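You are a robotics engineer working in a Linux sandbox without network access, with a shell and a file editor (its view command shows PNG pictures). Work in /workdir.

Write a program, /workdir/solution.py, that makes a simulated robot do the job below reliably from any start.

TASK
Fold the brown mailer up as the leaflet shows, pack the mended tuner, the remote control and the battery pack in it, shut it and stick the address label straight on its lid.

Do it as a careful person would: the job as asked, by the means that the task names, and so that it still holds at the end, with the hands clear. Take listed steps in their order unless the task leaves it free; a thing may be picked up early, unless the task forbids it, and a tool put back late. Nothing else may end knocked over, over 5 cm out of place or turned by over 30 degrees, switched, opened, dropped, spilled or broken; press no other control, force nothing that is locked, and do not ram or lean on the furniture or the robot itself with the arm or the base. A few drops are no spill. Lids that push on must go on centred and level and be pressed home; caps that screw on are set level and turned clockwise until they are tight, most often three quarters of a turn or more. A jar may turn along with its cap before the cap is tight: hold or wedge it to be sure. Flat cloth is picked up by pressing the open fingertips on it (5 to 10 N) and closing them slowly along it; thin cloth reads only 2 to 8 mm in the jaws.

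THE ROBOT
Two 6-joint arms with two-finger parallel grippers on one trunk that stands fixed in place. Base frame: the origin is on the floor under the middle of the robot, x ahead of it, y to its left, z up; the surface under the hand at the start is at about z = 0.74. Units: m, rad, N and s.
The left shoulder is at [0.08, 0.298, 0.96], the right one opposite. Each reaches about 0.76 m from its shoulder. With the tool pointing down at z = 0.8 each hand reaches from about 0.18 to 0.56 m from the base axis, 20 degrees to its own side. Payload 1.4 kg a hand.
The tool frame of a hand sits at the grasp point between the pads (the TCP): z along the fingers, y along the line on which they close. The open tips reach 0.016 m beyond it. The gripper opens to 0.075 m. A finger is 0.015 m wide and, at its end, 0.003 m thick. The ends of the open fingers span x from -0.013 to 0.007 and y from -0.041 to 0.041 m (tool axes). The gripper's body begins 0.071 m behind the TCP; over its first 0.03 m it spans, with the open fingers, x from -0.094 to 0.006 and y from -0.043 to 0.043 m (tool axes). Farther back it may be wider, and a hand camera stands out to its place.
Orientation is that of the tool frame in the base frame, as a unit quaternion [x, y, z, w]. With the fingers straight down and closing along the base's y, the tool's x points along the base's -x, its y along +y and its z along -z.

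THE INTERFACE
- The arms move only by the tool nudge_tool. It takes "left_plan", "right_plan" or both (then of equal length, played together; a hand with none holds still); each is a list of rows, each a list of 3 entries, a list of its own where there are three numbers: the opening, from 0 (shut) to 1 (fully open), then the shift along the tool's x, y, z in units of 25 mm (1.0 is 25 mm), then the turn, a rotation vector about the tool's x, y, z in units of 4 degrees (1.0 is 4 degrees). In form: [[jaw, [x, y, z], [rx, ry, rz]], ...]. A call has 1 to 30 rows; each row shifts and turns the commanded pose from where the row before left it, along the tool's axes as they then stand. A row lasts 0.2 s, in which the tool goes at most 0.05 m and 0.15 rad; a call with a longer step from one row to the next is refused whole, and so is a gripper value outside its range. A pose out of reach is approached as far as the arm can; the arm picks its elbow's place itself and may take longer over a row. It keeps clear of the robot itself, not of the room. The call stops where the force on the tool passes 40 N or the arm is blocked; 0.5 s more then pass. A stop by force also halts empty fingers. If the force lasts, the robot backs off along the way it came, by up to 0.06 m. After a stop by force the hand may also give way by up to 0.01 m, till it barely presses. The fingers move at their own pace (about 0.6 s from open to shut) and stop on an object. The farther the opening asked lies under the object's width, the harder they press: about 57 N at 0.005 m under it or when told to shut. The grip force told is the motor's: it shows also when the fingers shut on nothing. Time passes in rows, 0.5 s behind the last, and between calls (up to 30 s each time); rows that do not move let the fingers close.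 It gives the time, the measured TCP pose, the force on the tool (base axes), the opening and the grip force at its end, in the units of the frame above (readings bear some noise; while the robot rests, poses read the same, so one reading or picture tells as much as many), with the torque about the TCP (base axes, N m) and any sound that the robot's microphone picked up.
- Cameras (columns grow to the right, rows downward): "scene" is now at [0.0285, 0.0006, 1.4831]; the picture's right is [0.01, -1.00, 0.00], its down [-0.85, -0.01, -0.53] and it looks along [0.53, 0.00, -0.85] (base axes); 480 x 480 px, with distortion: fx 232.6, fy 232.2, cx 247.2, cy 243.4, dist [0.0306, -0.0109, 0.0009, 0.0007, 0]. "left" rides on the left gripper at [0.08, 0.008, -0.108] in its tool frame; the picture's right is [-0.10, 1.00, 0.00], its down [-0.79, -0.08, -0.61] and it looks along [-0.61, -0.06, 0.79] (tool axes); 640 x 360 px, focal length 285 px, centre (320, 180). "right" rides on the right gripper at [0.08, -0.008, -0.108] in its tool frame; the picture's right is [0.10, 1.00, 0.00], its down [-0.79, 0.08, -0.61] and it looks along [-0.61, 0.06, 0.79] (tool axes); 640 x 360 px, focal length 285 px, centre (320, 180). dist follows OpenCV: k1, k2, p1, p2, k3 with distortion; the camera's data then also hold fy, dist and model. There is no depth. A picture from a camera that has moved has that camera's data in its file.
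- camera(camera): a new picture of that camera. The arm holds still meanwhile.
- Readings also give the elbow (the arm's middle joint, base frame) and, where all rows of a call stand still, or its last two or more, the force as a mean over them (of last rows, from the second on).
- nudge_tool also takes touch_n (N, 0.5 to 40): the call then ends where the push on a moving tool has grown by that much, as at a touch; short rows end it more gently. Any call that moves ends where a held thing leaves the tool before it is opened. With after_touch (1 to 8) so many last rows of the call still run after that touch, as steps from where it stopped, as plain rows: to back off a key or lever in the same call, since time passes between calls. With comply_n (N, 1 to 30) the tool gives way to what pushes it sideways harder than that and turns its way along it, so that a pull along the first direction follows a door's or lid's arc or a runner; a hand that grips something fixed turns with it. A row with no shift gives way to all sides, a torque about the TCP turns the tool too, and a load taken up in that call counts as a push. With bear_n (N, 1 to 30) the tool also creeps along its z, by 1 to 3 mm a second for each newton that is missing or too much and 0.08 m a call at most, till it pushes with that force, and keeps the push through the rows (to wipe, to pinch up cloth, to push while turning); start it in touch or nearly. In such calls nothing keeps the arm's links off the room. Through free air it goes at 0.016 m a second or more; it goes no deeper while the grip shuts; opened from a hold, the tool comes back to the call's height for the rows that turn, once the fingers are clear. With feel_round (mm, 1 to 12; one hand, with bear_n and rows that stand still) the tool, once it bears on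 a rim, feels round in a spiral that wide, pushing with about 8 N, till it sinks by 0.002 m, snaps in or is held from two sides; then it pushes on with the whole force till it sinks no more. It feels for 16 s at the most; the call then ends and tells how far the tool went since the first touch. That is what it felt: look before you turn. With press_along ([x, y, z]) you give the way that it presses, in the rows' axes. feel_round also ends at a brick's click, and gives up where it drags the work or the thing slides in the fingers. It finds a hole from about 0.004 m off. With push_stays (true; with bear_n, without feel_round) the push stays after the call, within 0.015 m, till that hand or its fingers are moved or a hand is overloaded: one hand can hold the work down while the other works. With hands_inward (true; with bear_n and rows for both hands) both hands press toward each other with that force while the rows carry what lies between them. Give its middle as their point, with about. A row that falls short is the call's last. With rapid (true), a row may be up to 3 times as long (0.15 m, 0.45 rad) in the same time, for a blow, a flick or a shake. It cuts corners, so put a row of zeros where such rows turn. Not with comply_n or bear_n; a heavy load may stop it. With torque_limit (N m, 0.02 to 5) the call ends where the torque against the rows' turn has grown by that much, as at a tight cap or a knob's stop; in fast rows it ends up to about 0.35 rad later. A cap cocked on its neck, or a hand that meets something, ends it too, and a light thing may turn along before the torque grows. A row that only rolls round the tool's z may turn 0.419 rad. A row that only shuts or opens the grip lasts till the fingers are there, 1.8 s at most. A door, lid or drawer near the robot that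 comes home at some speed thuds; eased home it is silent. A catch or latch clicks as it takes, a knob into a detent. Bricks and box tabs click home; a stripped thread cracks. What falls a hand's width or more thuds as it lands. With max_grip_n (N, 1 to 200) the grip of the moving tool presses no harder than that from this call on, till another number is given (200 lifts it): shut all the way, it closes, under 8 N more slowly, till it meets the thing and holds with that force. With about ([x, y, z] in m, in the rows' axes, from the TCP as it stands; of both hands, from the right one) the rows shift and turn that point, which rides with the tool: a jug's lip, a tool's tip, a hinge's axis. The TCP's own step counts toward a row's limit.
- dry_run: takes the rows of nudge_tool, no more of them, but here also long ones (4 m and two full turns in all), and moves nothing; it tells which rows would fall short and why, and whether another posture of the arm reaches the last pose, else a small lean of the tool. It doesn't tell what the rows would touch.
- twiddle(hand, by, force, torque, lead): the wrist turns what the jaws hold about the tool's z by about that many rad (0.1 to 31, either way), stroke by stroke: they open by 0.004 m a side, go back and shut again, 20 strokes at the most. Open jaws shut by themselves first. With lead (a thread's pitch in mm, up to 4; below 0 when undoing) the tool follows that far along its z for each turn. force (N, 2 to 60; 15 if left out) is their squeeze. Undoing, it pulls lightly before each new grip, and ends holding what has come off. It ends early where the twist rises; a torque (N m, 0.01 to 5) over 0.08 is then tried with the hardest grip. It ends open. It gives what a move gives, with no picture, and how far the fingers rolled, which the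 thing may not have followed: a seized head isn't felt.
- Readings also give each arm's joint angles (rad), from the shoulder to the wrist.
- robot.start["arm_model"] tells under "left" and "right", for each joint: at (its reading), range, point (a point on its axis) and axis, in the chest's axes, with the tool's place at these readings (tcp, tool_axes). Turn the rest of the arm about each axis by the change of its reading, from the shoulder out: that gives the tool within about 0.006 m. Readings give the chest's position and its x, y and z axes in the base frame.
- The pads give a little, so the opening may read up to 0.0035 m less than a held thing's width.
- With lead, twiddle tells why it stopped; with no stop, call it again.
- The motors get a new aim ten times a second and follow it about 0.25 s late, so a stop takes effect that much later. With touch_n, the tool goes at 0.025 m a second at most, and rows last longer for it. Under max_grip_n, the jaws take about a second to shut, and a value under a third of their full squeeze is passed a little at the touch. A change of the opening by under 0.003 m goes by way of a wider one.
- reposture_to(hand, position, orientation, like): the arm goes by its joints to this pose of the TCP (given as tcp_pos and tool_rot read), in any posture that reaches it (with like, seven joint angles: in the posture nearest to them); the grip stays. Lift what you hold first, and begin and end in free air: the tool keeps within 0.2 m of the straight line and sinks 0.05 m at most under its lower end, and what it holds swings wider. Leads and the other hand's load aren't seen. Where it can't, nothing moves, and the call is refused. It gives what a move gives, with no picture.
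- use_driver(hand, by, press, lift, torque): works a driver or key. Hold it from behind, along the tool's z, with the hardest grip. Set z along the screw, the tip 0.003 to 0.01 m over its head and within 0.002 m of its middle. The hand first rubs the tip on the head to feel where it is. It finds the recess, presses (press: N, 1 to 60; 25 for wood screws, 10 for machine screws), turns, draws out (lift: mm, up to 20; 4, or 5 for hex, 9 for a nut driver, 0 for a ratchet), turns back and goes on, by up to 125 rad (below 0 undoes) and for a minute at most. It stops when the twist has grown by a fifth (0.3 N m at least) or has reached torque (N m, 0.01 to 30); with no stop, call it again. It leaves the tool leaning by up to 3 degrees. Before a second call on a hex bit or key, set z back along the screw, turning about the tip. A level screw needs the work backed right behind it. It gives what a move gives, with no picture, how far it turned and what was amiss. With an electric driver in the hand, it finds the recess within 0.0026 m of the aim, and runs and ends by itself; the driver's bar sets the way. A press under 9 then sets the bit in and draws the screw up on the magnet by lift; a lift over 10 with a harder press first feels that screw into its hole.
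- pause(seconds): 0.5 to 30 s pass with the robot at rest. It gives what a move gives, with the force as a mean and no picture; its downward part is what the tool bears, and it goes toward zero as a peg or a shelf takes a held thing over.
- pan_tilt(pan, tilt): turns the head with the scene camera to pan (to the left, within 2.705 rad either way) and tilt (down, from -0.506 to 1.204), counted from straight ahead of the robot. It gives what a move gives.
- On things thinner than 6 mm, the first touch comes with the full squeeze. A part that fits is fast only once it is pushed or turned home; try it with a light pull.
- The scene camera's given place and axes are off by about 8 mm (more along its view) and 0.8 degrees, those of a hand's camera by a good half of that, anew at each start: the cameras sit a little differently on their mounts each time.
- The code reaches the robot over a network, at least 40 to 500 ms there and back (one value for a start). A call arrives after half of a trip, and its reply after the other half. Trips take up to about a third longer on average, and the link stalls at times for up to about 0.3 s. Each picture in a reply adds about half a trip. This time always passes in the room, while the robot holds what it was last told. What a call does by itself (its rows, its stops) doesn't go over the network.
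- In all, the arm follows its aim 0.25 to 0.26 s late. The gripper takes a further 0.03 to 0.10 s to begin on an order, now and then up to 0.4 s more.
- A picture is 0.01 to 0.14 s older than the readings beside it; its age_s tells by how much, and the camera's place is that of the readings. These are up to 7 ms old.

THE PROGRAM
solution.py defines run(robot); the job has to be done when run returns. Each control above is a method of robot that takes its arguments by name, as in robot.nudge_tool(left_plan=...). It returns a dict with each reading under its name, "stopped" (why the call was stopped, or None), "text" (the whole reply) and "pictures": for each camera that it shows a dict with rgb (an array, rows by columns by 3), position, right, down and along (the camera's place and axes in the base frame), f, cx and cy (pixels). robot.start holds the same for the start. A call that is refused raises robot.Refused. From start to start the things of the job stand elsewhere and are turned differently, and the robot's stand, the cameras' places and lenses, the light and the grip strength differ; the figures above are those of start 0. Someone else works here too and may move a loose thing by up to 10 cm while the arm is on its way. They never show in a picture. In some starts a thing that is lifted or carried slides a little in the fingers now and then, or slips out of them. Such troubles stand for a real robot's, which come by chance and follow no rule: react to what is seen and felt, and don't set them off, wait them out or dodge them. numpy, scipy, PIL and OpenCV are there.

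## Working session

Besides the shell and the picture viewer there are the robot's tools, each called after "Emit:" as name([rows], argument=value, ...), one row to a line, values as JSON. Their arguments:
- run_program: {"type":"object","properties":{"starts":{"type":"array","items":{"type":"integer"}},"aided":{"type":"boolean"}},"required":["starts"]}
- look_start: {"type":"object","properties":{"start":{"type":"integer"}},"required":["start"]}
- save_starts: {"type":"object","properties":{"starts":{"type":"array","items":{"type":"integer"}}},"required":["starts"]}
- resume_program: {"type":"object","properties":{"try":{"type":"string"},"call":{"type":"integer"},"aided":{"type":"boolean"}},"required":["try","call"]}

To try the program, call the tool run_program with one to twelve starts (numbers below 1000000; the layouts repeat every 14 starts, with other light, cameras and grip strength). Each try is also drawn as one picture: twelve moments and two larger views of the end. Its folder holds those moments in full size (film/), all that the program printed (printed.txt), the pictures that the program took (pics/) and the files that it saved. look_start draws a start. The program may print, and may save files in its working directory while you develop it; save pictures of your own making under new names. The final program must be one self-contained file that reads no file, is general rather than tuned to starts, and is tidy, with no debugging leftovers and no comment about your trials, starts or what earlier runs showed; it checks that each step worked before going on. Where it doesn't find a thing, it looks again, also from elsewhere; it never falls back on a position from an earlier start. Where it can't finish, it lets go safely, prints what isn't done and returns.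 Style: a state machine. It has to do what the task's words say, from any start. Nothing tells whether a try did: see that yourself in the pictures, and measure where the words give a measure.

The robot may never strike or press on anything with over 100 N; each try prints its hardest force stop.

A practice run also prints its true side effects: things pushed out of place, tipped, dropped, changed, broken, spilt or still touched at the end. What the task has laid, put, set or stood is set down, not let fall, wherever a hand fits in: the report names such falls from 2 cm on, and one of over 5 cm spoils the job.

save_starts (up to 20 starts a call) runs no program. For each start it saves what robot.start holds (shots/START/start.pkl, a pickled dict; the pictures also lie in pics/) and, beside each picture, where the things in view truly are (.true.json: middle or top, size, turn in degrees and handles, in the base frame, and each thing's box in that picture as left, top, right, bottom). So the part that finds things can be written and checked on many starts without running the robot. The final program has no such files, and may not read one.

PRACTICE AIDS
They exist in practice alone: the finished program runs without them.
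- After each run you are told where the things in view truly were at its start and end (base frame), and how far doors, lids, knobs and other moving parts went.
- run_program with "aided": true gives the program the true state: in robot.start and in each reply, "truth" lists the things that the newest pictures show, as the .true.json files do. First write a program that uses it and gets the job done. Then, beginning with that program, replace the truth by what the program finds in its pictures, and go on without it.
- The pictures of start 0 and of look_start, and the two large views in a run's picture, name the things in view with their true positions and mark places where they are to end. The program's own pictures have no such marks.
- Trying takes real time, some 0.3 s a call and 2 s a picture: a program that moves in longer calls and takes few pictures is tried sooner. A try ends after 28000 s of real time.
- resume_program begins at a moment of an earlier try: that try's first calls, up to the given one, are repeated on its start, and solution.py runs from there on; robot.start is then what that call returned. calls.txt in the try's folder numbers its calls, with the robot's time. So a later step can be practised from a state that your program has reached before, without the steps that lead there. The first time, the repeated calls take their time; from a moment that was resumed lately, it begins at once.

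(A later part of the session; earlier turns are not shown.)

```bash
cd /workdir; cat src/j_lid.py src/k_label.py src/z_machine.py
```

```text
# ---------------------------------------------------------------- shutting the lid

SHUT = {"back": 88.5, "lid": 93, "tuck": 86, LEFT_WING: 90, RIGHT_WING: 90}


class Lid(Goods):
    def by_tuck(self, deg, jaw=0.0, out=0.0, down=0.0):
        """The left hand's pinch on its end of the tuck flap."""
        pose = self.on("tuck", {**self.folds, "tuck": deg}, (0.292 + out * sind(30), 0.064 + out * cosd(30), CARD / 2), ori(-120, 90, -90), jaw)
        return {self.left: pose.but(push=-down * Z)}

    def cup(self, arm, lid, v, ahead=0.036, behind=0.0, inward=0.0, closing=0.0):
        """The fingers round the lid's side edge, one behind the lid and one ahead of it, against the wing."""
        s = arm.side
        return self.on("lid", {"back": self.folds["back"], "lid": lid}, (0.212, s * v, (ahead - behind) / 2),
                       ori(-s * 106, 90, -s * 90), ahead + behind, (0, -s * inward, closing))

    def bend_lid_wings(self):
        """Each hand takes its wing; one holds the lid while the other bends its wing far in."""
        left, right = self.both

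        def wing(arm, deg, jaw=0.0, out=0.0, down=0.0):
            return {arm: self.by_wing(arm, self.folds["back"], self.folds["lid"], deg, 45, jaw, -down * Z, out, 0.216)}

        def as_they_stand(jaw, out=0.0):
            return {**wing(left, self.folds[LEFT_WING], jaw, out), **wing(right, self.folds[RIGHT_WING], jaw, out)}

        if self.folds[RIGHT_WING] < 35:
            self.move({right: self.at((-0.04, -0.22, 0.13), ori(0, 38), 0.04)}, speed=0.2)
            self.carry_tray(self.closing_place)
        self.move({arm: self.at((-0.01, arm.side * 0.23, 0.16), ori(-arm.side * 60, 45), 0.05) for arm in self.both}, speed=0.2)
        if min(self.folds[panel] for panel in WINGS) < 52:
            self.move(as_they_stand(0.05, 0.06), speed=0.15)
            self.locate("lid", *WINGS)
            self.move(as_they_stand(0.05, 0.05), as_they_stand(0.05), speed=0.08)
            self.grip(self.both, 0.0, 60, rest=5)
            require(all(holds(arm, ONE_CARD) for arm in self.both), "a wing is not between the fingers")
            self.folds.update(back=88, lid=6)
            self.box = Frame(self.closing_place.o + 0.022 * X, self.closing_place.yaw)
            self.move(*[{**wing(left, deg, down=2), **wing(right, 20, down=2)} for deg in (35, 70, 95, 125)], speed=0.06)
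            self.move(*[wing(left, deg, down=2) for deg in (95, 66)], *[wing(right, deg, down=2) for deg in (45, 70, 95, 125)], speed=0.06)
            self.folds.update(dict.fromkeys(WINGS, 62))
            self.move(wing(right, 95), as_they_stand(0.0), speed=0.08)
            self.grip(self.both, 0.03, rest=4)
            self.move(as_they_stand(0.03, 0.06))
            self.folds.update(back=86, lid=0)
        return "bend_tuck"

    def bend_tuck(self):
        left, right = self.both
        self.move({**self.by_tuck(self.folds["tuck"], 0.05, 0.07), right: self.cup(right, self.folds["lid"], 0.17)})
        self.locate("lid", "tuck", *WINGS)
        require(min(self.folds[panel] for panel in WINGS) > 45, "the lid's wings do not stay bent")
        if self.folds["tuck"] < 28:
            self.move(self.by_tuck(self.folds["tuck"], 0.05, 0.05), self.by_tuck(self.folds["tuck"], 0.05), speed=0.08)
            self.grip([left], 0.0, 60, rest=5)
            require(holds(left, ONE_CARD), "the tuck flap is not between the fingers")
            self.folds.update(back=88, lid=3)
            self.move(*[self.by_tuck(deg, down=3) for deg in np.linspace(self.folds["tuck"], 88, 5)], speed=0.06)
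            self.move(self.by_tuck(65, down=1), self.by_tuck(42), speed=0.08)
            self.grip([left], 0.03, rest=4)
            self.move(self.by_tuck(42, 0.03, 0.08))
            self.folds.update(back=86, lid=0, tuck=38)
        return "lower_lid"

    def lower_lid(self):
        """Both hands push the wings in and lower the lid till the wings are between the side walls; the right one then clamps its wing to the lid."""
        left, right = self.both

        def cups(lid, v, **more):
            return {arm: self.cup(arm, lid, v, **more) for arm in self.both}

        self.move(cups(self.folds["lid"], 0.165, behind=0.03))
        self.locate("lid", "tuck")
        require(self.folds["tuck"] > 22, "the tuck flap does not stay bent")
        lid = self.folds["lid"]
        self.move(cups(lid, 0.13, behind=0.03))
        self.move(cups(lid, 0.1, behind=0.03, inward=1), cups(lid, 0.082, behind=0.02, inward=2), cups(lid + 2, 0.07, behind=0.002, inward=3), speed=0.04)
        self.folds["back"] = 89
        self.move(*[cups(deg, 0.069, inward=3, closing=1.4) for deg in np.linspace(min(lid + 10, 50), 50, 4)], speed=0.04)
        self.move({right: self.cup(right, 50, 0.066, 0.004, -0.004, 3, 1.4)}, speed=0.02, rest=4, max_grip_n=60)
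        require(holds(right, (0.004, 0.012)), "the lid and its wing are not between the fingers")
        self.box = Frame(self.box.out((-0.012, 0, 0)), self.box.yaw)
        self.move({left: self.cup(left, 50, 0.1), right: self.cup(right, 50, 0.066, 0.004, -0.004).but(push=-1.5 * Z)}, {left: self.cup(left, 50, 0.15)}, speed=0.05)
        self.folds.update({"lid": 50, LEFT_WING: 86, RIGHT_WING: 172})
        return "tuck_in"

    def tuck_in(self):
        """The left fingers, astride the lid's front crease, fold the flap under and lead it in behind the front wall."""
        left, right = self.both

        def ridge(lid, tuck, on_flap, on_lid, load=0.0, flap_gap=0.0, lid_gap=0.0, down=0.0):
            folds = {"back": 90, "lid": lid, "tuck": tuck}
            a, b = folded("tuck", folds, (0.262 + on_flap, -0.02, -0.001 - flap_gap)), folded("lid", folds, (0.262 - on_lid, -0.02, -0.002 - lid_gap))
            force, span = load * 0.2 / on_flap * placement("tuck", folds)[0][:, 2], b - a
            R = rot(Y, -np.degrees(np.arctan2(span[2], span[0]))) @ ori(-90, 35)
            return {left: self.at((a + b) / 2, R, np.linalg.norm(span), force - down * Z),
                    right: self.cup(right, lid, 0.066, 0.004, -0.004).but(push=-self.box.R @ force * (1, 1, 0.6) - 1.5 * Z)}

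        self.move({left: self.at((-0.02, 0.15, 0.18), ori(-90, 60), 0.06)}, speed=0.15)
        self.locate("lid", LEFT_WING)
        require(self.folds["lid"] > 35 and self.folds[LEFT_WING] > 72, "the lid's wings are not between the side walls")
        self.folds["back"] = 89
        self.move(ridge(50, 38, 0.048, 0.015, 0, 0.02, 0.02), speed=0.15)
        self.move(ridge(50, 38, 0.048, 0.015, lid_gap=0.008), speed=0.05)
        self.move(ridge(50, 60, 0.048, 0.02, 0.5, lid_gap=0.008), ridge(50, 80, 0.046, 0.025, 0.9, lid_gap=0.008), speed=0.04)
        self.move(ridge(52, 100, 0.042, 0.032, 1.0), ridge(55, 120, 0.038, 0.035, 0.4), speed=0.04)
        self.move(ridge(68, 112, 0.038, 0.035, down=2), speed=0.04)
        self.move({right: self.cup(right, 68, 0.068, 0.016)}, rest=3)
        self.move({right: self.cup(right, 68, 0.14, 0.016)}, speed=0.06)
        self.move({left: ridge(69, 96, 0.03, 0.035)[left].but(jaw=0.058, push=-3 * Z)}, rest=3, max_grip_n=200)
        self.folds.update({"lid": 69, "tuck": 95, RIGHT_WING: 90})
        return "press_lid"

    def on_lid(self, deg, down=0.0, above=0.0):
        return {self.left: self.at(folded("lid", {"back": 90, "lid": deg}, (0.227, 0, -0.003)) + above * Z, ori(-90, 35), 0.06, -down * Z, 1)}

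    def press_lid(self):
        self.move(self.on_lid(80, 3), self.on_lid(90, 4), self.on_lid(90, 9), speed=0.03)
        self.move(self.on_lid(90), self.on_lid(90, above=0.03), speed=0.04)
        self.move({arm: self.at((-0.04, arm.side * 0.12, 0.16), ori(-arm.side * 50, 25), JAW_MAX) for arm in self.both})
        self.folds.update(SHUT)
        self.locate("lid")
        require(self.is_shut(), "the lid does not stay shut")
        return "finish_lid"

    def is_shut(self):
        return self.folds["back"] + self.folds["lid"] > 174

    def finish_lid(self):
        self.fast |= SHUT
        return "turn_parcel"

    def return_to_lid(self):
        self.move(self.on_lid(self.folds["lid"], above=0.05), speed=0.18)
        self.move(self.on_lid(self.folds["lid"]), speed=0.04)
        return "press_lid"

    def lift_lid(self):
        """A lid that has come down with its flap outside is lifted by the flap."""
        def under_flap(lid, v, gap):
            return {self.left: self.at(folded("tuck", {**self.folds, "lid": lid}, (0.305, v, CARD + gap)), ori(-90, 70))}

        lid = self.folds["lid"]
        self.move(under_flap(lid, 0.15, 0.012))
        self.move(under_flap(lid, 0.06, 0.012), under_flap(lid, 0.06, 0.003), under_flap(35, 0.06, 0.003), speed=0.05)
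        self.move(under_flap(42, 0.16, 0.012))
        self.folds["lid"] = 44
        return "assess"


# ---------------------------------------------------------------- the address label

FEEDER_TOP = TABLE + 0.075
LID_TOP = 0.078
LABEL_BEND = -0.0167  # from the label's middle to where it bends when its lip is lifted
LAID_PART = Thing("laid part of the label", 0.066, 0.1, 0.0, "white")
LABEL_PLACE = vec(0.002, -0.02, LID_TOP)


def by_lip(label, hand, deg, slope, jaw=0.0, by=(0, 0, 0), radius=0.032):
    """The lower finger under a corner of a label's lip, which is lifted by deg; hand is 1 for the left corner and -1 for the right one."""
    R = label.R @ rot(Y, slope) @ ori(0, 90, 90 * hand)
    pad = vec(LABEL_BEND - radius * cosd(deg), 0.04 * hand, radius * sind(deg)) + jaw / 2 * vec(sind(slope), 0, cosd(slope))
    return Pose(label.out(pad + by) + 0.014 * R[:, 2], R, jaw)


class Label(Lid):
    peeled_from = None  # the label's frame on the feeder, while the right hand should be holding it
    label_corner, label_is_laid, label_is_straight = 1, False, False

    def turn_parcel(self):
        self.drag(self.labelling_place, 0.0, 0.07, LID_TOP)
        self.park()
        return "press_label" if self.label_is_laid else "peel_label"

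    def on_feeder(self, view, near):
        """The label's frame, its lip toward -u, or None if the feeder does not hold it."""
        frame, match = find_thing(view, LABEL, near, 0.12, 45)
        if match < LABEL.sure:
            return None
        strip, black = np.mgrid[0.058:0.085:5j, -0.04:0.04:9j, 0:1].T[0], colour_layers(view)["black"]
        ways = [Frame(frame.o, wrap(frame.yaw + turn)) for turn in (0, 90, 180, 270) if abs(wrap(frame.yaw + turn)) < 75]
        return max(ways, key=lambda way: view.warp(way.out(strip), black).mean())

    def view_feeder(self, near):
        self.move({self.right: self.viewpoint(self.right, near.o + 0.04 * X, 0, -20, 0, 0.24)}, speed=0.18)
        return self.on_feeder(self.look(self.right), near)

    def peel_label(self):
        """The right hand scoops up a corner of the label's lip, pinches it and pulls, rolling a little so that it peels from that corner."""
        right = self.right
        label = self.view_feeder(self.seek(LABEL, right, FEEDER_TOP))
        require(label, "the label is not on its feeder")
        hand = self.label_corner = 1 if right.bearing(label.o) < label.yaw else -1
        self.move({right: by_lip(label, hand, 10, 70, 0.04, (-0.03, 0, 0.05))}, speed=0.18, max_grip_n=200)
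        self.move({right: by_lip(label, hand, 10, 70, 0.04, (-0.03, 0, 0.002))})
        self.move(*[{right: by_lip(label, hand, deg, 70, 0.04)} for deg in (14, 30, 45, 65)], speed=0.03)
        self.move({right: by_lip(label, hand, 70, 70)}, speed=0.02, rest=3)
        self.peeled_from = label
        self.move({right: by_lip(label, hand, 78, 78).but(push=4 * Z)}, speed=0.04)
        taut = right.now
        for rolls in ((1, 2, 3, 4, 5), (5, 7, 9), (9, 12), (12, 16)):
            for roll in rolls:
                pull = np.interp(roll, (1, 5, 16), (6, 10, 14))
                self.move({right: Pose(taut.p, rot(label.R[:, 0], hand * roll) @ taut.R, 0.0, label.R @ vec(-0.2 * pull, 0.5 * roll * hand, pull))}, speed=0.04)
            self.move({right: taut.but(0.02 * Z)}, speed=0.04)
            if right.now.p[2] > taut.p[2] + 0.009:
                self.move({right: taut.but(0.1 * Z)})
                return "lay_label"
        self.peeled_from = None
        raise Failed("the label does not come off its feeder")

    def check_feeder(self):
        """The fingers cannot feel the label, so the head looks whether it has left the feeder."""
        if find_thing(self.look(), LABEL, self.peeled_from, 0.04, 30)[1] < 1:
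            return "lay_label"
        self.peeled_from = None
        return "peel_label"

    def on_label(self, u, v, z=0.0, jaw=0.0):
        return self.at(LABEL_PLACE + [u, v, z], ori(-75, 40), jaw)

    def lay_label(self):
        """The label is laid on the lid far edge first, straightened by sight and pressed on by the left hand."""
        left, right = self.both

        def held(x, z):
            return {right: by_lip(aim, self.label_corner, 45, 45, by=(x, 0, z))}

        self.move({left: self.on_label(0.025, 0.07, 0.06, JAW_MAX)}, speed=0.2)
        self.locate()
        aim = Frame(self.box.out(LABEL_PLACE), self.box.yaw)
        self.move(held(0.0, 0.13), held(0.02, 0.08))
        self.move(*[held(x, z) for x, z in ((0.032, 0.056), (0.026, 0.046), (0.012, 0.032), (0.003, 0.016), (0, 0.003))], speed=0.03)
        wanted = Frame(aim.out(-LABEL_BEND * X), aim.yaw)
        for _ in range(4):
            seen, match = find_thing(self.look(left), LAID_PART, wanted, 0.03, 20)
            require(match > 0.7 or self.visits["check_feeder"], "the label is not in the fingers")
            if match < 0.7 or abs(seen.yaw - wanted.yaw) < 1.2 and np.linalg.norm(seen.o - wanted.o) < 0.006:
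                break
            aim = Frame(wanted.out(seen.into(aim.o)), aim.yaw + wanted.yaw - seen.yaw)
            self.move(held(0, 0.003), speed=0.02)
        self.move({left: self.on_label(0.02, 0, 0.03)})
        self.peeled_from, self.label_is_laid = None, True
        self.hold_down(left, self.on_label(0.02, 0), 5)
        self.move({right: by_lip(aim, self.label_corner, 45, 45, 0.012, (0, 0, 0.004))}, speed=0.03, rest=3)
        self.move({right: by_lip(aim, self.label_corner, 42, 45, 0.012, radius=0.064)}, speed=0.03)
        self.move({right: by_lip(aim, self.label_corner, 60, 55, 0.012, radius=0.104)})
        self.let_up(left)
        self.move({right: right.goal.but(vec(0, -0.1, 0.02))}, {right: self.parked(right)}, speed=0.2)
        return "press_label"

    def label_on_lid(self):
        """The label's frame on the lid as the left hand sees it, or None."""
        place = Frame(self.box.out(LABEL_PLACE), self.box.yaw)
        self.move({self.left: self.viewpoint(self.left, place.out((0, -0.04, 0)), -15, -10, 0, 0.24)})
        self.locate()
        frame, match = find_thing(self.look(self.left), LABEL, place, 0.06, 45)
        return frame if match > 1.1 else None

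    def press_label(self):
        left, label = self.left, self.label_on_lid()
        require(label, "the label is not on the lid")
        for u, v in np.mgrid[0.033:-0.033:3j, -0.033:0.033:3j].reshape(2, -1).T:
            dab = Pose(label.out((u, v, 0)), self.box.R @ ori(-75, 35))
            self.move({left: dab.but(0.015 * Z)}, rest=0)
            self.move({left: dab}, {left: dab.but(push=-4 * Z)}, speed=0.03)
            self.move({left: dab}, {left: dab.but(0.015 * Z)}, rest=0)
        label = self.label_on_lid()
        require(label, "the label did not stay on the lid")
        self.label_is_straight = abs(wrap(label.yaw - self.box.yaw, 90)) < 5
        self.park()
        return "done"


# ---------------------------------------------------------------- the state machine
# Each state is a method that gives the name of the next one. A state that fails leads to release and assess,
# which go back to the state that fits what is seen.

MOST_VISITS, MOST_FAILURES, MOST_FAILURES_IN_ALL = 20, 5, 14
CARRYING_PANELS = ("front", "back", "lid", *[(name, s) for name in ("outer", "top") for s in (1, -1)])


class Job(Label):
    surveyed = False

    def step(self, state):
        self.visits[state] += 1
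        try:
            require(self.visits[state] <= MOST_VISITS, "it gets no further")
            return getattr(self, state)()
        except (Failed, ValueError, self.robot.Refused) as trouble:
            print(f"{state}: {trouble}")
        self.failures[state] += 1
        if state == "give_up":
            return "done"
        return "release" if self.failures[state] < MOST_FAILURES and sum(self.failures.values()) < MOST_FAILURES_IN_ALL else "give_up"

    def survey(self):
        first_view = self.find_blank()
        self.measure_arms()
        view = self.measure_head(first_view)
        self.goods = {thing: self.seek(thing, self.left, TABLE, view) for thing in BERTHS}
        self.map_table(view)
        self.choose_places()
        self.surveyed = True
        return "make_room"

    def release(self):
        """The hands ease off, let go of all but the label, back away and park; one that holds the mailer goes last."""
        for arm in self.both:
            arm.aim_is_reading(self.reply)
            arm.q_goal, arm.goal = arm.q.copy(), arm.now
        self.agree_on_aims()
        if self.carried:
            with suppress(Failed):
                self.take_back()
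        for arm in sorted(self.both, key=lambda arm: holds(arm, (ONE_CARD[0], THREE_CARDS[1]))):
            if np.linalg.norm(arm.goal.p - self.parked(arm).p) > 0.05:
                jaw = 0.0 if self.peeled_from and arm is self.right else min(arm.width + 0.025, JAW_MAX)
                self.move({arm: arm.goal.but(jaw=jaw)}, rest=4, lead=0, max_grip_n=200)
                back = arm.goal.but(0.005 * Z - 0.08 * arm.goal.R[:, 2])
                self.move({arm: back}, {arm: back.but(np.clip(TABLE + 0.18 - back.p[2], 0.01, 0.07) * Z)}, speed=0.06)
                self.move(*[{arm: pose} for pose in arm.by_joints(self.parked(arm).but(jaw=jaw))])
        return "check_feeder" if self.peeled_from else "assess" if self.surveyed else "survey"

    def assess(self):
        """All cameras look how far the mailer is folded, now that its panels are free to spring back."""
        sprung = {panel: min(deg, 75 if panel in WINGS or "ear" in panel[0] else 45) for panel, deg in self.folds.items()}
        guesses = [dict(self.folds), sprung, {**sprung, "back": min(self.folds["back"], 70)}]
        with suppress(Failed):
            self.match_mailer({}, guesses)
        turn = 60 - 12 * ((self.visits["assess"] - 1) % 3)
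        self.move({arm: Pose(self.box.o + (-0.04, arm.side * 0.27, 0.17), ori(-arm.side * turn, 25), JAW_MAX) for arm in self.both}, speed=0.2)
        self.match_mailer(dict.fromkeys(CARRYING_PANELS, 50), guesses)
        self.match_mailer({panel: 8 if panel in CARRYING_PANELS else 20 if panel in WINGS and self.goods else 70 for panel in HINGED}, [self.folds])
        self.park()
        return self.folding_state() if self.rolling_hand else self.closing_state()

    def folding_state(self):
        arm, folds = self.rolling_hand, self.folds
        if folds["outer", arm.side] > 80 and folds["top", arm.side] + folds["inner", arm.side] > 150:
            return "finish_side" if self.clicks >= (2 if self.failures["latch_side"] < 2 else 1) else "retake_side"
        if arm is self.right:
            return "change_sides"
        return "retake_wing" if folds["back"] + folds["lid"] > 12 else "make_room"

    def closing_state(self):
        if self.goods:
            return "reach_in" if self.lies_at(self.packing_place, 0.025, 8) else "turn_tray"
        if self.is_shut():
            return "finish_lid"
        if self.folds["lid"] < 54:
            return "bend_lid_wings"
        return "return_to_lid" if folded("tuck", self.folds, 0.329 * X)[0] > -0.075 else "lift_lid"

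    def give_up(self):
        self.release()
        return "done"

    def left_undone(self):
        if self.rolling_hand:
            yield "the mailer is not folded up"
        for thing in self.goods:
            yield f"the {thing.name} is not packed"
        if "lid" not in self.fast:
            yield "the lid is not shut"
        if not self.label_is_straight:
            yield "the address label is not stuck straight on the lid"


def run(robot):
    job, state = Job(robot), "survey"
    while state != "done":
        state = job.step(state)
    undone = list(job.left_undone())
    print("Not done: " + "; ".join(undone) if undone else "The mailer is folded, packed, shut and labelled.")
```

```bash
cd /workdir; cat src/dev.py; cat sm.sh seg.sh ends.sh; cat src/exp71.py
```

```text
# ---------------------------------------------------------------- development helpers
import pickle, time, io, copy, traceback
_cks = open('cks.pkl', 'wb')
np.set_printoptions(precision=4, suppress=True, linewidth=220)
SHORT = {'front wall': 'F', 'back wall': 'B', 'lid': 'Lid', 'tuck flap': 'T', 'left front ear': 'lfe', 'right front ear': 'rfe', 'left back ear': 'lbe', 'right back ear': 'rbe',
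         'left outer wall': 'lo', 'left wall top': 'lt', 'left inner wall': 'li', 'right outer wall': 'ro', 'right wall top': 'rt', 'right inner wall': 'ri', 'left lid wing': 'lw', 'right lid wing': 'rw'}
TR = {}
FRESH = set(); SEEN = set()
_log = open('log.txt', 'w')
_print = print
def print(*a):
    _print(*a, file=_log, flush=True)
def note(r):
    FRESH.clear()
    for t in r.get('truth') or []:
        TR[t['name']] = t; FRESH.add(t['name']); SEEN.add(t['name'])
    extra = [l for l in r['text'].split('\n') if not l.startswith(('t:', 'left_', 'right_', 'chest', 'head', 'left joints', 'right joints', 'taken', 'stops so far'))]
    if extra: print('   !!', ' | '.join(extra)[:400])
_take = Body.take
def take(self, r):
    _take(self, r); note(r)
    for a in self.arms.values():
        if getattr(a, 'miss', 0) > 0.002: print('   !! miss', a.hand, round(a.miss * 1000), np.degrees(a.q_goal).round().astype(int)); a.miss = 0
    b = io.BytesIO(); keep = self.__dict__.pop('views', None); _P(b).dump((self, dict(TR), self.robot.n))
    if keep is not None: self.views = keep
    pickle.dump((self.robot.n, b.getvalue()), _cks); _cks.flush()
    if HALT and r['stopped'] and ('limit' in r['text'] or 'blocked' in r['text']): show(self, 'HALT'); raise SystemExit
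HALT = False
Body.take = take
def true_box():
    t = TR['brown mailer']
    return vec(*t['centre'][:2], 0.74), rot(Z, t['yaw'] + 90)
def show(b, tag='', who='lr'):
    t = TR['brown mailer']; o, R = b.box.o, b.box.R
    s = ' '.join(f"{v}={TR['brown mailer ' + k]['now']:.0f}" for k, v in SHORT.items() if 'brown mailer ' + k in FRESH and abs(TR['brown mailer ' + k]['now'] - SHOWN.get(k, 0)) > 1.2 and not SHOWN.update({k: TR['brown mailer ' + k]['now']}))
    f = lambda v: '(' + ','.join(f'{round(x * 1000)}' for x in v) + ')'
    print(f"#{b.robot.n} {tag}: {f(t['centre'][:2])}y{t['yaw'] + 90:.0f}{' t%d' % t['tilt'] if t['tilt'] else ''} {s} |", ' '.join(f"{a.hand[0]}e{f(R.T @ (a.now.p - a.goal.p))}F{f(R.T @ a.force / 1000)}" + (f'w{a.width * 1000:.1f}' if 0.0005 < a.width < 0.015 else '') for a in b.arms.values() if a.hand[0] in who))
SHOWN = {}
class Spy:
    def __init__(s, robot): s.r = robot; s.n = 0; s.start = robot.start; s.Refused = robot.Refused; note(robot.start)
    def __getattr__(s, k):
        def f(**kw):
            s.n += 1
            r = getattr(s.r, k)(**kw)
            if k == 'camera': note(r)
            return r
        return f
class _P(pickle.Pickler):
    def persistent_id(s, o):
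        if isinstance(o, Spy): return 'robot'
        if isinstance(o, type) and o.__module__ == Spy.__module__ and globals().get(o.__name__) is o: return o.__name__
def freeze(o, name):
    with open(name, 'wb') as f: _P(f).dump(o)
def thaw(name, robot=None):
    u = pickle.Unpickler.__new__(type('U', (pickle.Unpickler,), {'persistent_load': lambda s, k: robot if k == 'robot' else globals()[k]}))
    u.__init__(open(name, 'rb') if isinstance(name, str) else io.BytesIO(name)); return u.load()
def ck(j, name):
    freeze((j, dict(TR), j.robot.n), f'ck_{name}.pkl'); print(f'## checkpoint {name}: call {j.robot.n} t {j.reply["t"]}')
def stored(path, call):
    f = open(f'/workdir/runs/{path}/cks.pkl', 'rb'); got = None
    while f.peek(1):
        n, b = pickle.load(f)
        if n <= call: got = b
    return got
def resume(robot, path, call=None):
    spy = Spy(robot); fresh = dict(TR)
    j, tr, spy.n = thaw(stored(path, call) if call else '/workdir/runs/' + path + '.pkl', spy); TR.update(tr); TR.update(fresh)
    spy.n = call or spy.n
    if hasattr(type(robot), 'adopt'): robot.adopt(j)
    return j
def retrack(j):
    if hasattr(type(j.robot.r),'adopt'): return
    t=TR['brown mailer']
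    if not hasattr(j,'bias'): j.bias=(j.box.o[:2]-t['centre'][:2],j.box.yaw-t['yaw'])
    j.box=Frame([*(j.bias[0]+t['centre'][:2]),TABLE],j.bias[1]+t['yaw'])

import sys
_move = Body.move
def move(self, *keys, **kw):
    fr = sys._getframe(1)
    while fr.f_code.co_name in ('move', 'grip'): fr = fr.f_back
    try: _move(self, *keys, **kw)
    finally:
        if self.box is not None and TR: show(self, f'{fr.f_code.co_name}+{fr.f_lineno - fr.f_code.co_firstlineno}', ''.join(a.hand[0] for a in self.both if any(a in k for k in keys)))
Body.move = move
def mocked(j): return hasattr(type(j.robot.r), 'adopt')
def true_name(k):
    n, s = (k, 0) if isinstance(k, str) else k
    return 'brown mailer ' + {0: '', 1: 'left ', -1: 'right '}[s] + {'front': 'front wall', 'back': 'back wall', 'tuck': 'tuck flap', 'outer': 'outer wall', 'top': 'wall top', 'inner': 'inner wall', 'wing': 'lid wing'}.get(n, n)
_data = open('looks.pkl', 'wb')
_track, _match = track_mailer, Bench.match_mailer
def match_mailer(j, reach, guesses):
    global track_mailer
    if mocked(j): return
    fr = sys._getframe(1)
    if fr.f_code.co_name == 'locate': fr = fr.f_back
    tag = f'{fr.f_code.co_name}+{fr.f_lineno - fr.f_code.co_firstlineno}'; SEEN.clear(); first = []
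    loose = tuple(k for k in reach if reach[k] > 6)
    def track_mailer(views, frame, folds, reach):
        t0 = time.process_time(); B, f, q = _track(views, frame, folds, reach); t0 = time.process_time() - t0
        if not first:
            first.append(1); views = [copy.copy(v) for v in views]
            for v in views: v.rgb = cv2.imencode('.jpg', v.rgb, [cv2.IMWRITE_JPEG_QUALITY, 97])[1]; v.robot = None
            b = io.BytesIO(); _P(b).dump((j, views, loose, {k: TR[k] for k in SEEN})); pickle.dump((j.robot.n, tag, b.getvalue()), _data); _data.flush()
        s = ''
        if 'brown mailer' in SEEN:
            t = TR['brown mailer']; T = Frame([*(t['centre'][:2] + j.bias[0]), TABLE], t['yaw'] + j.bias[1])
            s = 'err(%.0f,%.0f,%.1f) ' % (*T.into(B.o)[:2] * 1e3, B.yaw - T.yaw)
        tf = {k: TR[true_name(k)]['now'] for k in f if true_name(k) in SEEN}
        print(f'   LOOK#{j.robot.n} {tag} q{q:.2f} {t0:.1f}s mv(%.0f,%.0f,%.0f)' % (*frame.into(B.o)[:2] * 1e3, B.yaw - frame.yaw), s + ' '.join(f"{SHORT[true_name(k)[13:]]}={f[k]:.0f}" + (f'/{tf[k]:.0f}' if k in tf else '') for k in f if k in loose and k in reach or k in ('back', 'lid', 'tuck', *WINGS) and abs(f[k] - tf.get(k, folds[k])) > 4))
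        return B, f, q
    _match(j, reach, guesses)
Bench.match_mailer = match_mailer
_places = Job.choose_places
def choose_places(j):
    _places(j); print('PLAN', j.flat_place.o[:2].round(3), [np.degrees(a.offset).round(1) for a in j.both if not mocked(j)])
    if TR: t = TR['brown mailer']; j.bias = (j.box.o[:2] - t['centre'][:2], j.box.yaw - t['yaw']); print('bias', j.bias)
Job.choose_places = choose_places
_parking = Job.plan_parking
def plan_parking(j, thing, *zones):
    t0 = time.process_time(); f = j.goods[thing]
    r = _parking(j, thing, *zones)
    if not r: print('PLAN fails', thing.name, f.o, f.yaw, f'{time.process_time() - t0:.0f}s'); return
    print('PLAN', thing.name, f.o[:2].round(2), round(wrap(f.yaw, 180)), r[0], '->', r[1].o[:2].round(2), round(r[1].yaw), f'{time.process_time() - t0:.0f}s'); return r
Job.plan_parking = plan_parking
_find = find_thing
def find_thing(view, thing, near, *a):
    F, m = _find(view, thing, near, *a); t = TR.get(thing.name) if thing.name in FRESH else None
    print(f'   FIND {thing.name[:6]} {getattr(getattr(view, "arm", 0), "hand", "scene")} m{m:.2f}', (F.o[:2] * 1e3).round(), f'{F.yaw:.1f}',
          'err(%.0f,%.0f,%.1f) z%.3f t%d' % (*(F.o[:2] - t['centre'][:2]) * 1e3, wrap(F.yaw - t['yaw'], 90), t['centre'][2], t['tilt']) if t else '')
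    return F, m
COUNT = {}
def machine(j, state, until=()):
    global holds, STATE
    if mocked(j):
        holds = lambda *a: True
        globals()['require'] = lambda *a: None
        Body.clicks = property(lambda s: s.robot.n, lambda s, v: None)
    while state not in (*until, 'done'):
        print(f'## {state} call {j.robot.n} t {j.reply["t"]:.0f}', time.strftime('%H:%M:%S'))
        STATE = state; state = j.step(state)
        if state in ('release', 'give_up'):
            print('## FAILED', STATE); j.look(); j.look(j.left); j.look(j.right)
        if state == 'release' and (j.failures.total() > DEV_FAILS or j.reply['t'] > DEV_TIME) or j.reply['t'] > DEV_TIME + 350 and STATE != 'give_up' and state != 'done': state = 'give_up'
    print(f'## {state} call {j.robot.n} t {j.reply["t"]:.0f}', time.strftime('%H:%M:%S'), dict(j.failures), list(j.left_undone()))
DEV_FAILS, DEV_TIME = 3, 1100
def pick(robot, *points):
    for path, call in points:
        TR.clear(); j = resume(robot, path, call)
        if abs(j.reply['t'] - robot.start['t']) < 0.3: return j
    raise SystemExit('no checkpoint at %f' % robot.start['t'])
#!/bin/bash
# sm.sh : failures of the last batch
n=${RUN:-$(ls -d /workdir/runs/* | tail -1 | xargs basename | cut -d_ -f1)}
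for r in /workdir/runs/${n}_*; do s=${r##*start}; echo "== $s (L$((s%14))) $(grep '^## done' $r/log.txt | cut -d'{' -f1 | cut -c9-) $(grep '^## done' $r/log.txt | grep -o '\[.\{0,45\}')"; awk '/^#[0-9]/{c=$1} /^[a-z_]+: /{print "  ",c,$0}' $r/log.txt | cut -c1-130; done
f () 
{ 
    awk -v a="$2" -v b="$3" '/^#[0-9]/{n=substr($1,2)+0} /LOOK#/{split($1,x,"#");n=x[2]+0} n>=a&&n<=b' runs/$1/log.txt | cut -c1-185
}
f "$@"
#!/bin/bash
n=${RUN:-$(ls -d /workdir/runs/* | tail -1 | xargs basename | cut -d_ -f1)}
for r in /workdir/runs/${n}_*; do echo "== $(basename $r): $(grep '^## [a-z]' $r/log.txt | tail -1)"; tail -${1:-8} $r/log.txt | cut -c1-200; done
def run(robot):
    j=Job(Spy(robot));L,R=j.left,j.right
    Body.move=_move
    v=j.find_blank();j.both=(R,);j.measure_arms();j.both=(L,R);j.measure_head(v)
    F=j.view_feeder(j.seek(LABEL, R, FEEDER_TOP));f0=vec(*TR['label feeder']['centre'])
    hand=1 if R.bearing(F.o)<F.yaw else -1
    o=(0,0.002*hand,0)
    j.move({R: by_lip(F, hand, 10, 70, 0.04, (-0.03, 0, 0.05))}, speed=0.18)
    j.move({R: by_lip(F, hand, 10, 70, 0.04, (-0.03, 0, 0.002))})
    j.move(*[{R: by_lip(F, hand, deg, 70, 0.04,o)} for deg in (14, 30, 45, 65)], speed=0.03)
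    j.move({R: by_lip(F, hand, 70, 70,0,o)}, speed=0.02, rest=3)
    j.move({R: by_lip(F, hand, 78, 78,0,o).but(push=4*Z)}, speed=0.04)
    P=R.now
    def see(tag):
        j.look(R);a,b=TR['address label'],TR['label feeder']
        print(j.robot.n,tag,(F.R.T@(R.now.p-P.p)*1e3).round(),np.degrees(F.R.T@logm(R.now.R@P.R.T)).round(1),(F.R.T@R.force).round(),(F.R.T@j.reply['right_torque']).round(2),'L',a['tilt'],a['yaw'],'F',b['tilt'],((b['centre']-f0)*1e3).round())
        return 2 if abs(a['tilt']-b['tilt'])>3 or a['centre'][2]-b['centre'][2]>0.06 else 1 if b['tilt']>1 else 0
    see('shut %d'%hand)
    for pull,roll in ((6,1),(7,2),(8,3),(9,4),(10,5),(11,7),(12,9),(13,12),(14,16)):
        j.move({R:Pose(P.p,rot(F.R[:,0],hand*roll)@P.R,0,F.R@vec(-0.2*pull,0.5*roll*hand,pull))},speed=0.04)
        if see(f'{pull} {roll}')==2: break
    else: return
    for z in (0.025,0.1): j.move({R:P.but(z*Z)},speed=0.04);see(f'lift {z}')
```

```bash
cd /workdir; cat st.py; grep -h "square_back_wall\|slide+\|bear_on\|hold_right_ears+9\|raise_front_wall+3" runs/102_start48/log.txt | head -40 | cut -c1-170; python3 st.py 102 F,B bear_on+3 hold_right_ears+11 square_back_wall+22 square_back_wall+26
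```

```text
"""st.py RUN keys tag... : box pose and latest truth angles at the first line with each tag"""
import sys,re,glob
keys=sys.argv[2].split(','); tags=sys.argv[3:]
for d in sorted(glob.glob(f'/workdir/runs/{sys.argv[1]}_*')):
    cur={};out={}
    for l in open(d+'/log.txt'):
        m=re.match(r'#(\d+) (\S+): (\(.*?\)y\S+(?: t\d+)?)(.*)\|(.*)',l)
        if not m: continue
        cur.update(re.findall(r'(\w+)=(-?\d+)',m[4]))
        for t in tags:
            if m[2]==t.rstrip('!') and t not in out: out[t]=m[3]+' '+','.join(cur.get(k,'.') for k in keys)+(m[5] if t.endswith('!') else '')
    print(d.split('start')[1],' | '.join(f"{out.get(t,'-'):30s}" for t in tags))
#199 raise_front_wall+33: (467,108)y-22 F=84 B=91 Lid=-15 ro=1 | le(22,2,14)F(-3,0,12)w2.4
#200 raise_front_wall+35: (469,108)y-21 B=80 Lid=-12 rw=2 | re(-1,-2,-3)F(5,2,-2)
#201 raise_front_wall+36: (469,108)y-21 B=71 | re(-2,-3,-2)F(3,1,-1)
   LOOK#205 raise_front_wall+38 q0.33 2.9s mv(31,3,-3) err(-0,1,-0.4) F=86/84 B=68/71 rw=-6/1
#206 slide+8: (460,102)y8 t1 F=82 B=68 | le(35,-7,18)F(5,1,4)w2.4
#211 slide+8: (444,105)y6 t2 lo=2 | le(33,-11,18)F(4,-2,4)w2.4
#216 bear_on+2: (443,105)y6  | le(32,-11,16)F(1,0,12)w2.4
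#217 bear_on+3: (443,105)y6 F=88 | le(8,-1,0)F(-3,2,7)w2.4
#250 hold_right_ears+9: (443,106)y7 F=90 | re(3,-4,1)F(2,-1,10)w8.6
## square_back_wall call 252 t 477 12:32:53
#253 square_back_wall+7: (440,108)y8  | le(1,4,-6)F(-3,-1,0)
   LOOK#257 square_back_wall+8 q0.34 0.5s mv(-12,0,1) err(0,-2,0.2) F=91/91 B=62/62
#258 square_back_wall+10: (440,108)y8  | le(3,1,-7)F(-1,-1,0)
#259 square_back_wall+11: (437,109)y10 F=87 B=85 Lid=-11 rfe=88 lw=4 | le(0,2,-6)F(5,1,-1)w6.0 re(7,0,2)F(-1,-2,10)w8.6
   LOOK#263 square_back_wall+13 q0.39 0.5s mv(-6,7,0) err(-3,4,-1.7) B=84/85 lw=-3/4
#264 square_back_wall+15: (435,110)y11 B=88 | le(2,2,-5)F(6,3,0)w6.0
#265 square_back_wall+16: (438,107)y8 Lid=-9 rfe=91 rbe=90 lw=7 | re(5,4,1)F(-1,-2,11)w2.4
#266 square_back_wall+18: (439,106)y8 lw=3 | le(0,2,0)F(3,3,-1) re(10,-9,1)F(5,-2,15)w2.4
#267 square_back_wall+19: (439,106)y8 Lid=-15 lw=-4 | le(0,3,-2)F(-5,-1,1)
#268 square_back_wall+20: (439,106)y7  | le(-1,2,-1)F(3,2,0)
   LOOK#272 square_back_wall+22 q0.35 0.6s mv(3,-5,-1) err(-1,3,0.2) F=88/88 B=88/89
#273 slide+8: (433,110)y-1 t1 F=78 rfe=95 rbe=92 | re(4,0,4)F(-3,-6,4)w2.4
#278 slide+8: (434,110)y-1 F=75 rfe=97 rbe=94 | re(-4,5,2)F(-4,-2,4)w2.4
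#283 slide+8: (448,105)y-4 F=71 | re(-6,7,4)F(-6,-3,4)w2.4
#288 square_back_wall+25: (447,107)y-2 t2 rfe=89 rbe=90 | re(0,4,3)F(5,4,8)w2.4
43 (414,50)y-1 92,65              | (412,54)y0 92,64               | -                              | -                             
44 (432,-27)y2 91,68              | (431,-23)y4 91,63              | -                              | -                             
45 (443,-40)y0 90,69              | (442,-38)y2 90,64              | -                              | -                             
46 (443,1)y4 90,68                | (439,4)y6 90,61                | -                              | -                             
47 (443,-47)y1 90,70              | (442,-44)y2 90,64              | -                              | -                             
48 (443,105)y6 88,68              | (440,108)y8 90,62              | -                              | -                             
49 (429,-17)y-2 t1 90,72          | (423,-12)y-1 90,64             | -                              | -                             
50 (440,-24)y0 89,67              | (437,-23)y2 89,60              | -                              | -                             
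51 (444,108)y9 90,70              | (444,110)y10 90,62             | -                              | -                             
52 (447,52)y6 90,68               | (442,56)y10 90,62              | -                              | -                             
53 (442,-27)y1 91,71              | (442,-24)y2 91,64              | -                              | -                             
55 (445,52)y5 90,68               | (445,53)y6 90,65               | -                              | -                             
```

```bash
cd /workdir; cat tf.py; time python3 tf.py 102 'raise_front_wall|square_back_wall\+8' "{'front':45,'back':12}" 2>&1 | cut -c1-150 | tail -50
```

```text
from lib import *
import glob,lib
def unpack(b):
    j,views,loose,T=thaw(b)
    for v in views:
        v.rgb=cv2.imdecode(v.rgb,1); grey = v.rgb[..., 0] < 1.5 * v.rgb[..., 2] + 10
        v.robot = grown(silhouette(v, [SLAB] + j.left.parts() + j.right.parts()), 8 if hasattr(v,'arm') else 3) & grey
    return j,views,T
if __name__=='__main__':
  tag,reach=sys.argv[2],eval(sys.argv[3]); alt=eval(sys.argv[4]) if len(sys.argv)>4 else None
  for d in sorted(glob.glob(f'/workdir/runs/{sys.argv[1]}*')):
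    for n,t,b in looks(d.split('/')[-1]):
        if not re.match(tag,t): continue
        j,views,T=unpack(b); s=''
        for g in [j.folds]+([{**j.folds,**alt}] if alt else []):
            B,f,q=lib._track(views,j.box,g,reach)
            s+=f' | q{q:.3f} '+' '.join(f"{f[k]:.0f}" for k in reach)
        print(d[-10:],n,'true',[T.get(true_name(k),{}).get('now') for k in reach],s)
02_start43 159 true [0.3, 81.6]  | q0.391 -1 82
02_start43 207 true [14.3, 85.6]  | q0.302 62 85
02_start43 222 true [87.0, 69.2]  | q0.382 95 67
02_start43 273 true [92.1, 63.8]  | q0.419 93 64
02_start44 143 true [0.3, 84.9]  | q0.338 4 84
02_start44 155 true [88.6, 69.6]  | q0.417 91 71
02_start44 201 true [92.0, 62.0]  | q0.401 92 63
02_start45 157 true [0.3, 80.7]  | q0.364 -2 81
02_start45 169 true [87.7, 71.9]  | q0.426 91 71
02_start45 215 true [91.3, 64.0]  | q0.414 90 64
02_start46 169 true [0.2, 84.5]  | q0.381 -1 84
02_start46 184 true [86.0, 69.6]  | q0.418 90 68
02_start46 230 true [89.8, 60.8]  | q0.409 90 61
02_start47 212 true [0.2, 79.8]  | q0.387 2 81
02_start47 224 true [87.0, 72.2]  | q0.412 90 73
02_start47 270 true [91.5, 63.9]  | q0.401 91 64
02_start48 193 true [0.4, 81.6]  | q0.362 0 81
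02_start48 205 true [84.0, 71.1]  | q0.333 86 69
02_start48 257 true [90.9, 61.7]  | q0.339 91 62
02_start49 155 true [0.2, 76.3]  | q0.394 -0 79
02_start49 167 true [88.6, 73.3]  | q0.427 90 76
02_start49 218 true [91.3, 63.8]  | q0.404 91 63
02_start50 188 true [0.3, 84.0]  | q0.382 -1 85
02_start50 203 true [84.6, 69.0]  | q0.425 88 68
02_start50 255 true [90.1, 59.7]  | q0.408 90 59
02_start51 136 true [0.2, 79.4]  | q0.384 -1 81
02_start51 148 true [86.3, 72.0]  | q0.409 63 71
02_start51 194 true [91.2, 62.3]  | q0.380 90 63
02_start52 176 true [0.3, 85.6]  | q0.400 0 85
02_start52 188 true [85.4, 70.5]  | q0.395 90 68
02_start52 234 true [90.1, 61.8]  | q0.384 91 62
02_start53 169 true [0.4, 84.1]  | q0.358 -1 83
02_start53 181 true [88.0, 71.0]  | q0.425 92 71
02_start53 227 true [91.4, 63.5]  | q0.397 92 64
02_start55 153 true [0.3, 84.3]  | q0.409 -2 84
02_start55 165 true [87.3, 70.7]  | q0.409 91 69
02_start55 212 true [91.6, 64.5]  | q0.426 92 64
real	0m29.047s
user	0m29.337s
sys	0m4.253s
```

```bash
cd /workdir; grep -A22 -m1 '^## peel_label' runs/102_start55/log.txt | cut -c1-230
```

```text
## peel_label call 614 t 1126 12:48:41
   FIND addres scene m1.72 [ 252. -365.] -23.0 err(-1,-1,0.0) z0.815 t0
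#617 view_feeder+1: (416,-6)y-10  | re(-1,2,0)F(0,0,1)
   FIND addres right m1.74 [ 249. -365.] -23.0 err(-4,-1,0.0) z0.815 t0
   !! right hand out of reach, approached as far as the arm can: row 17 (row 17: the arm would meet the robot's body; short by 0.005 m and 0.105 rad)
#621 peel_label+6: (416,-6)y-10  | re(6,1,2)F(1,0,0)
   !! right hand out of reach, approached as far as the arm can: row 1 (row 1: the arm would meet the robot's body; short by 0.013 m and 0.07 rad)
#623 peel_label+7: (416,-6)y-10  | re(9,-3,41)F(2,1,1)
   !! right hand out of reach, approached as far as the arm can: row 3 (row 3: the arm would meet the robot's body; short by 0.016 m and 0.017 rad)
#625 peel_label+8: (416,-6)y-10  | re(-3,15,-16)F(1,0,0)
#626 peel_label+9: (416,-6)y-10  | re(-1,1,-1)F(0,-3,2)
#627 peel_label+11: (416,-6)y-10  | re(5,-7,5)F(-2,3,-3)
#628 peel_label+16: (416,-6)y-10  | re(3,-9,8)F(-3,1,-2)
#629 peel_label+16: (416,-6)y-10  | re(1,-12,10)F(-3,1,-1)
#630 peel_label+16: (416,-6)y-10  | re(-1,-14,11)F(-2,0,-1)
#631 peel_label+16: (416,-6)y-10  | re(-2,-17,14)F(-2,0,-1)
#632 peel_label+16: (416,-6)y-10  | re(-3,-19,16)F(-2,0,-2)
#633 peel_label+17: (416,-6)y-10  | re(-1,1,0)F(1,0,-1)
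#634 peel_label+19: (416,-6)y-10  | re(-2,0,0)F(0,1,-2)
## lay_label call 634 t 1160 12:49:11
#635 lay_label+7: (416,-6)y-10  | le(0,1,-2)F(-3,3,0)
   LOOK#639 lay_label+8 q0.43 0.3s mv(1,-2,0) rw=90/103
#640 lay_label+10: (416,-6)y-10  | re(-1,0,-3)F(-1,2,2)
```

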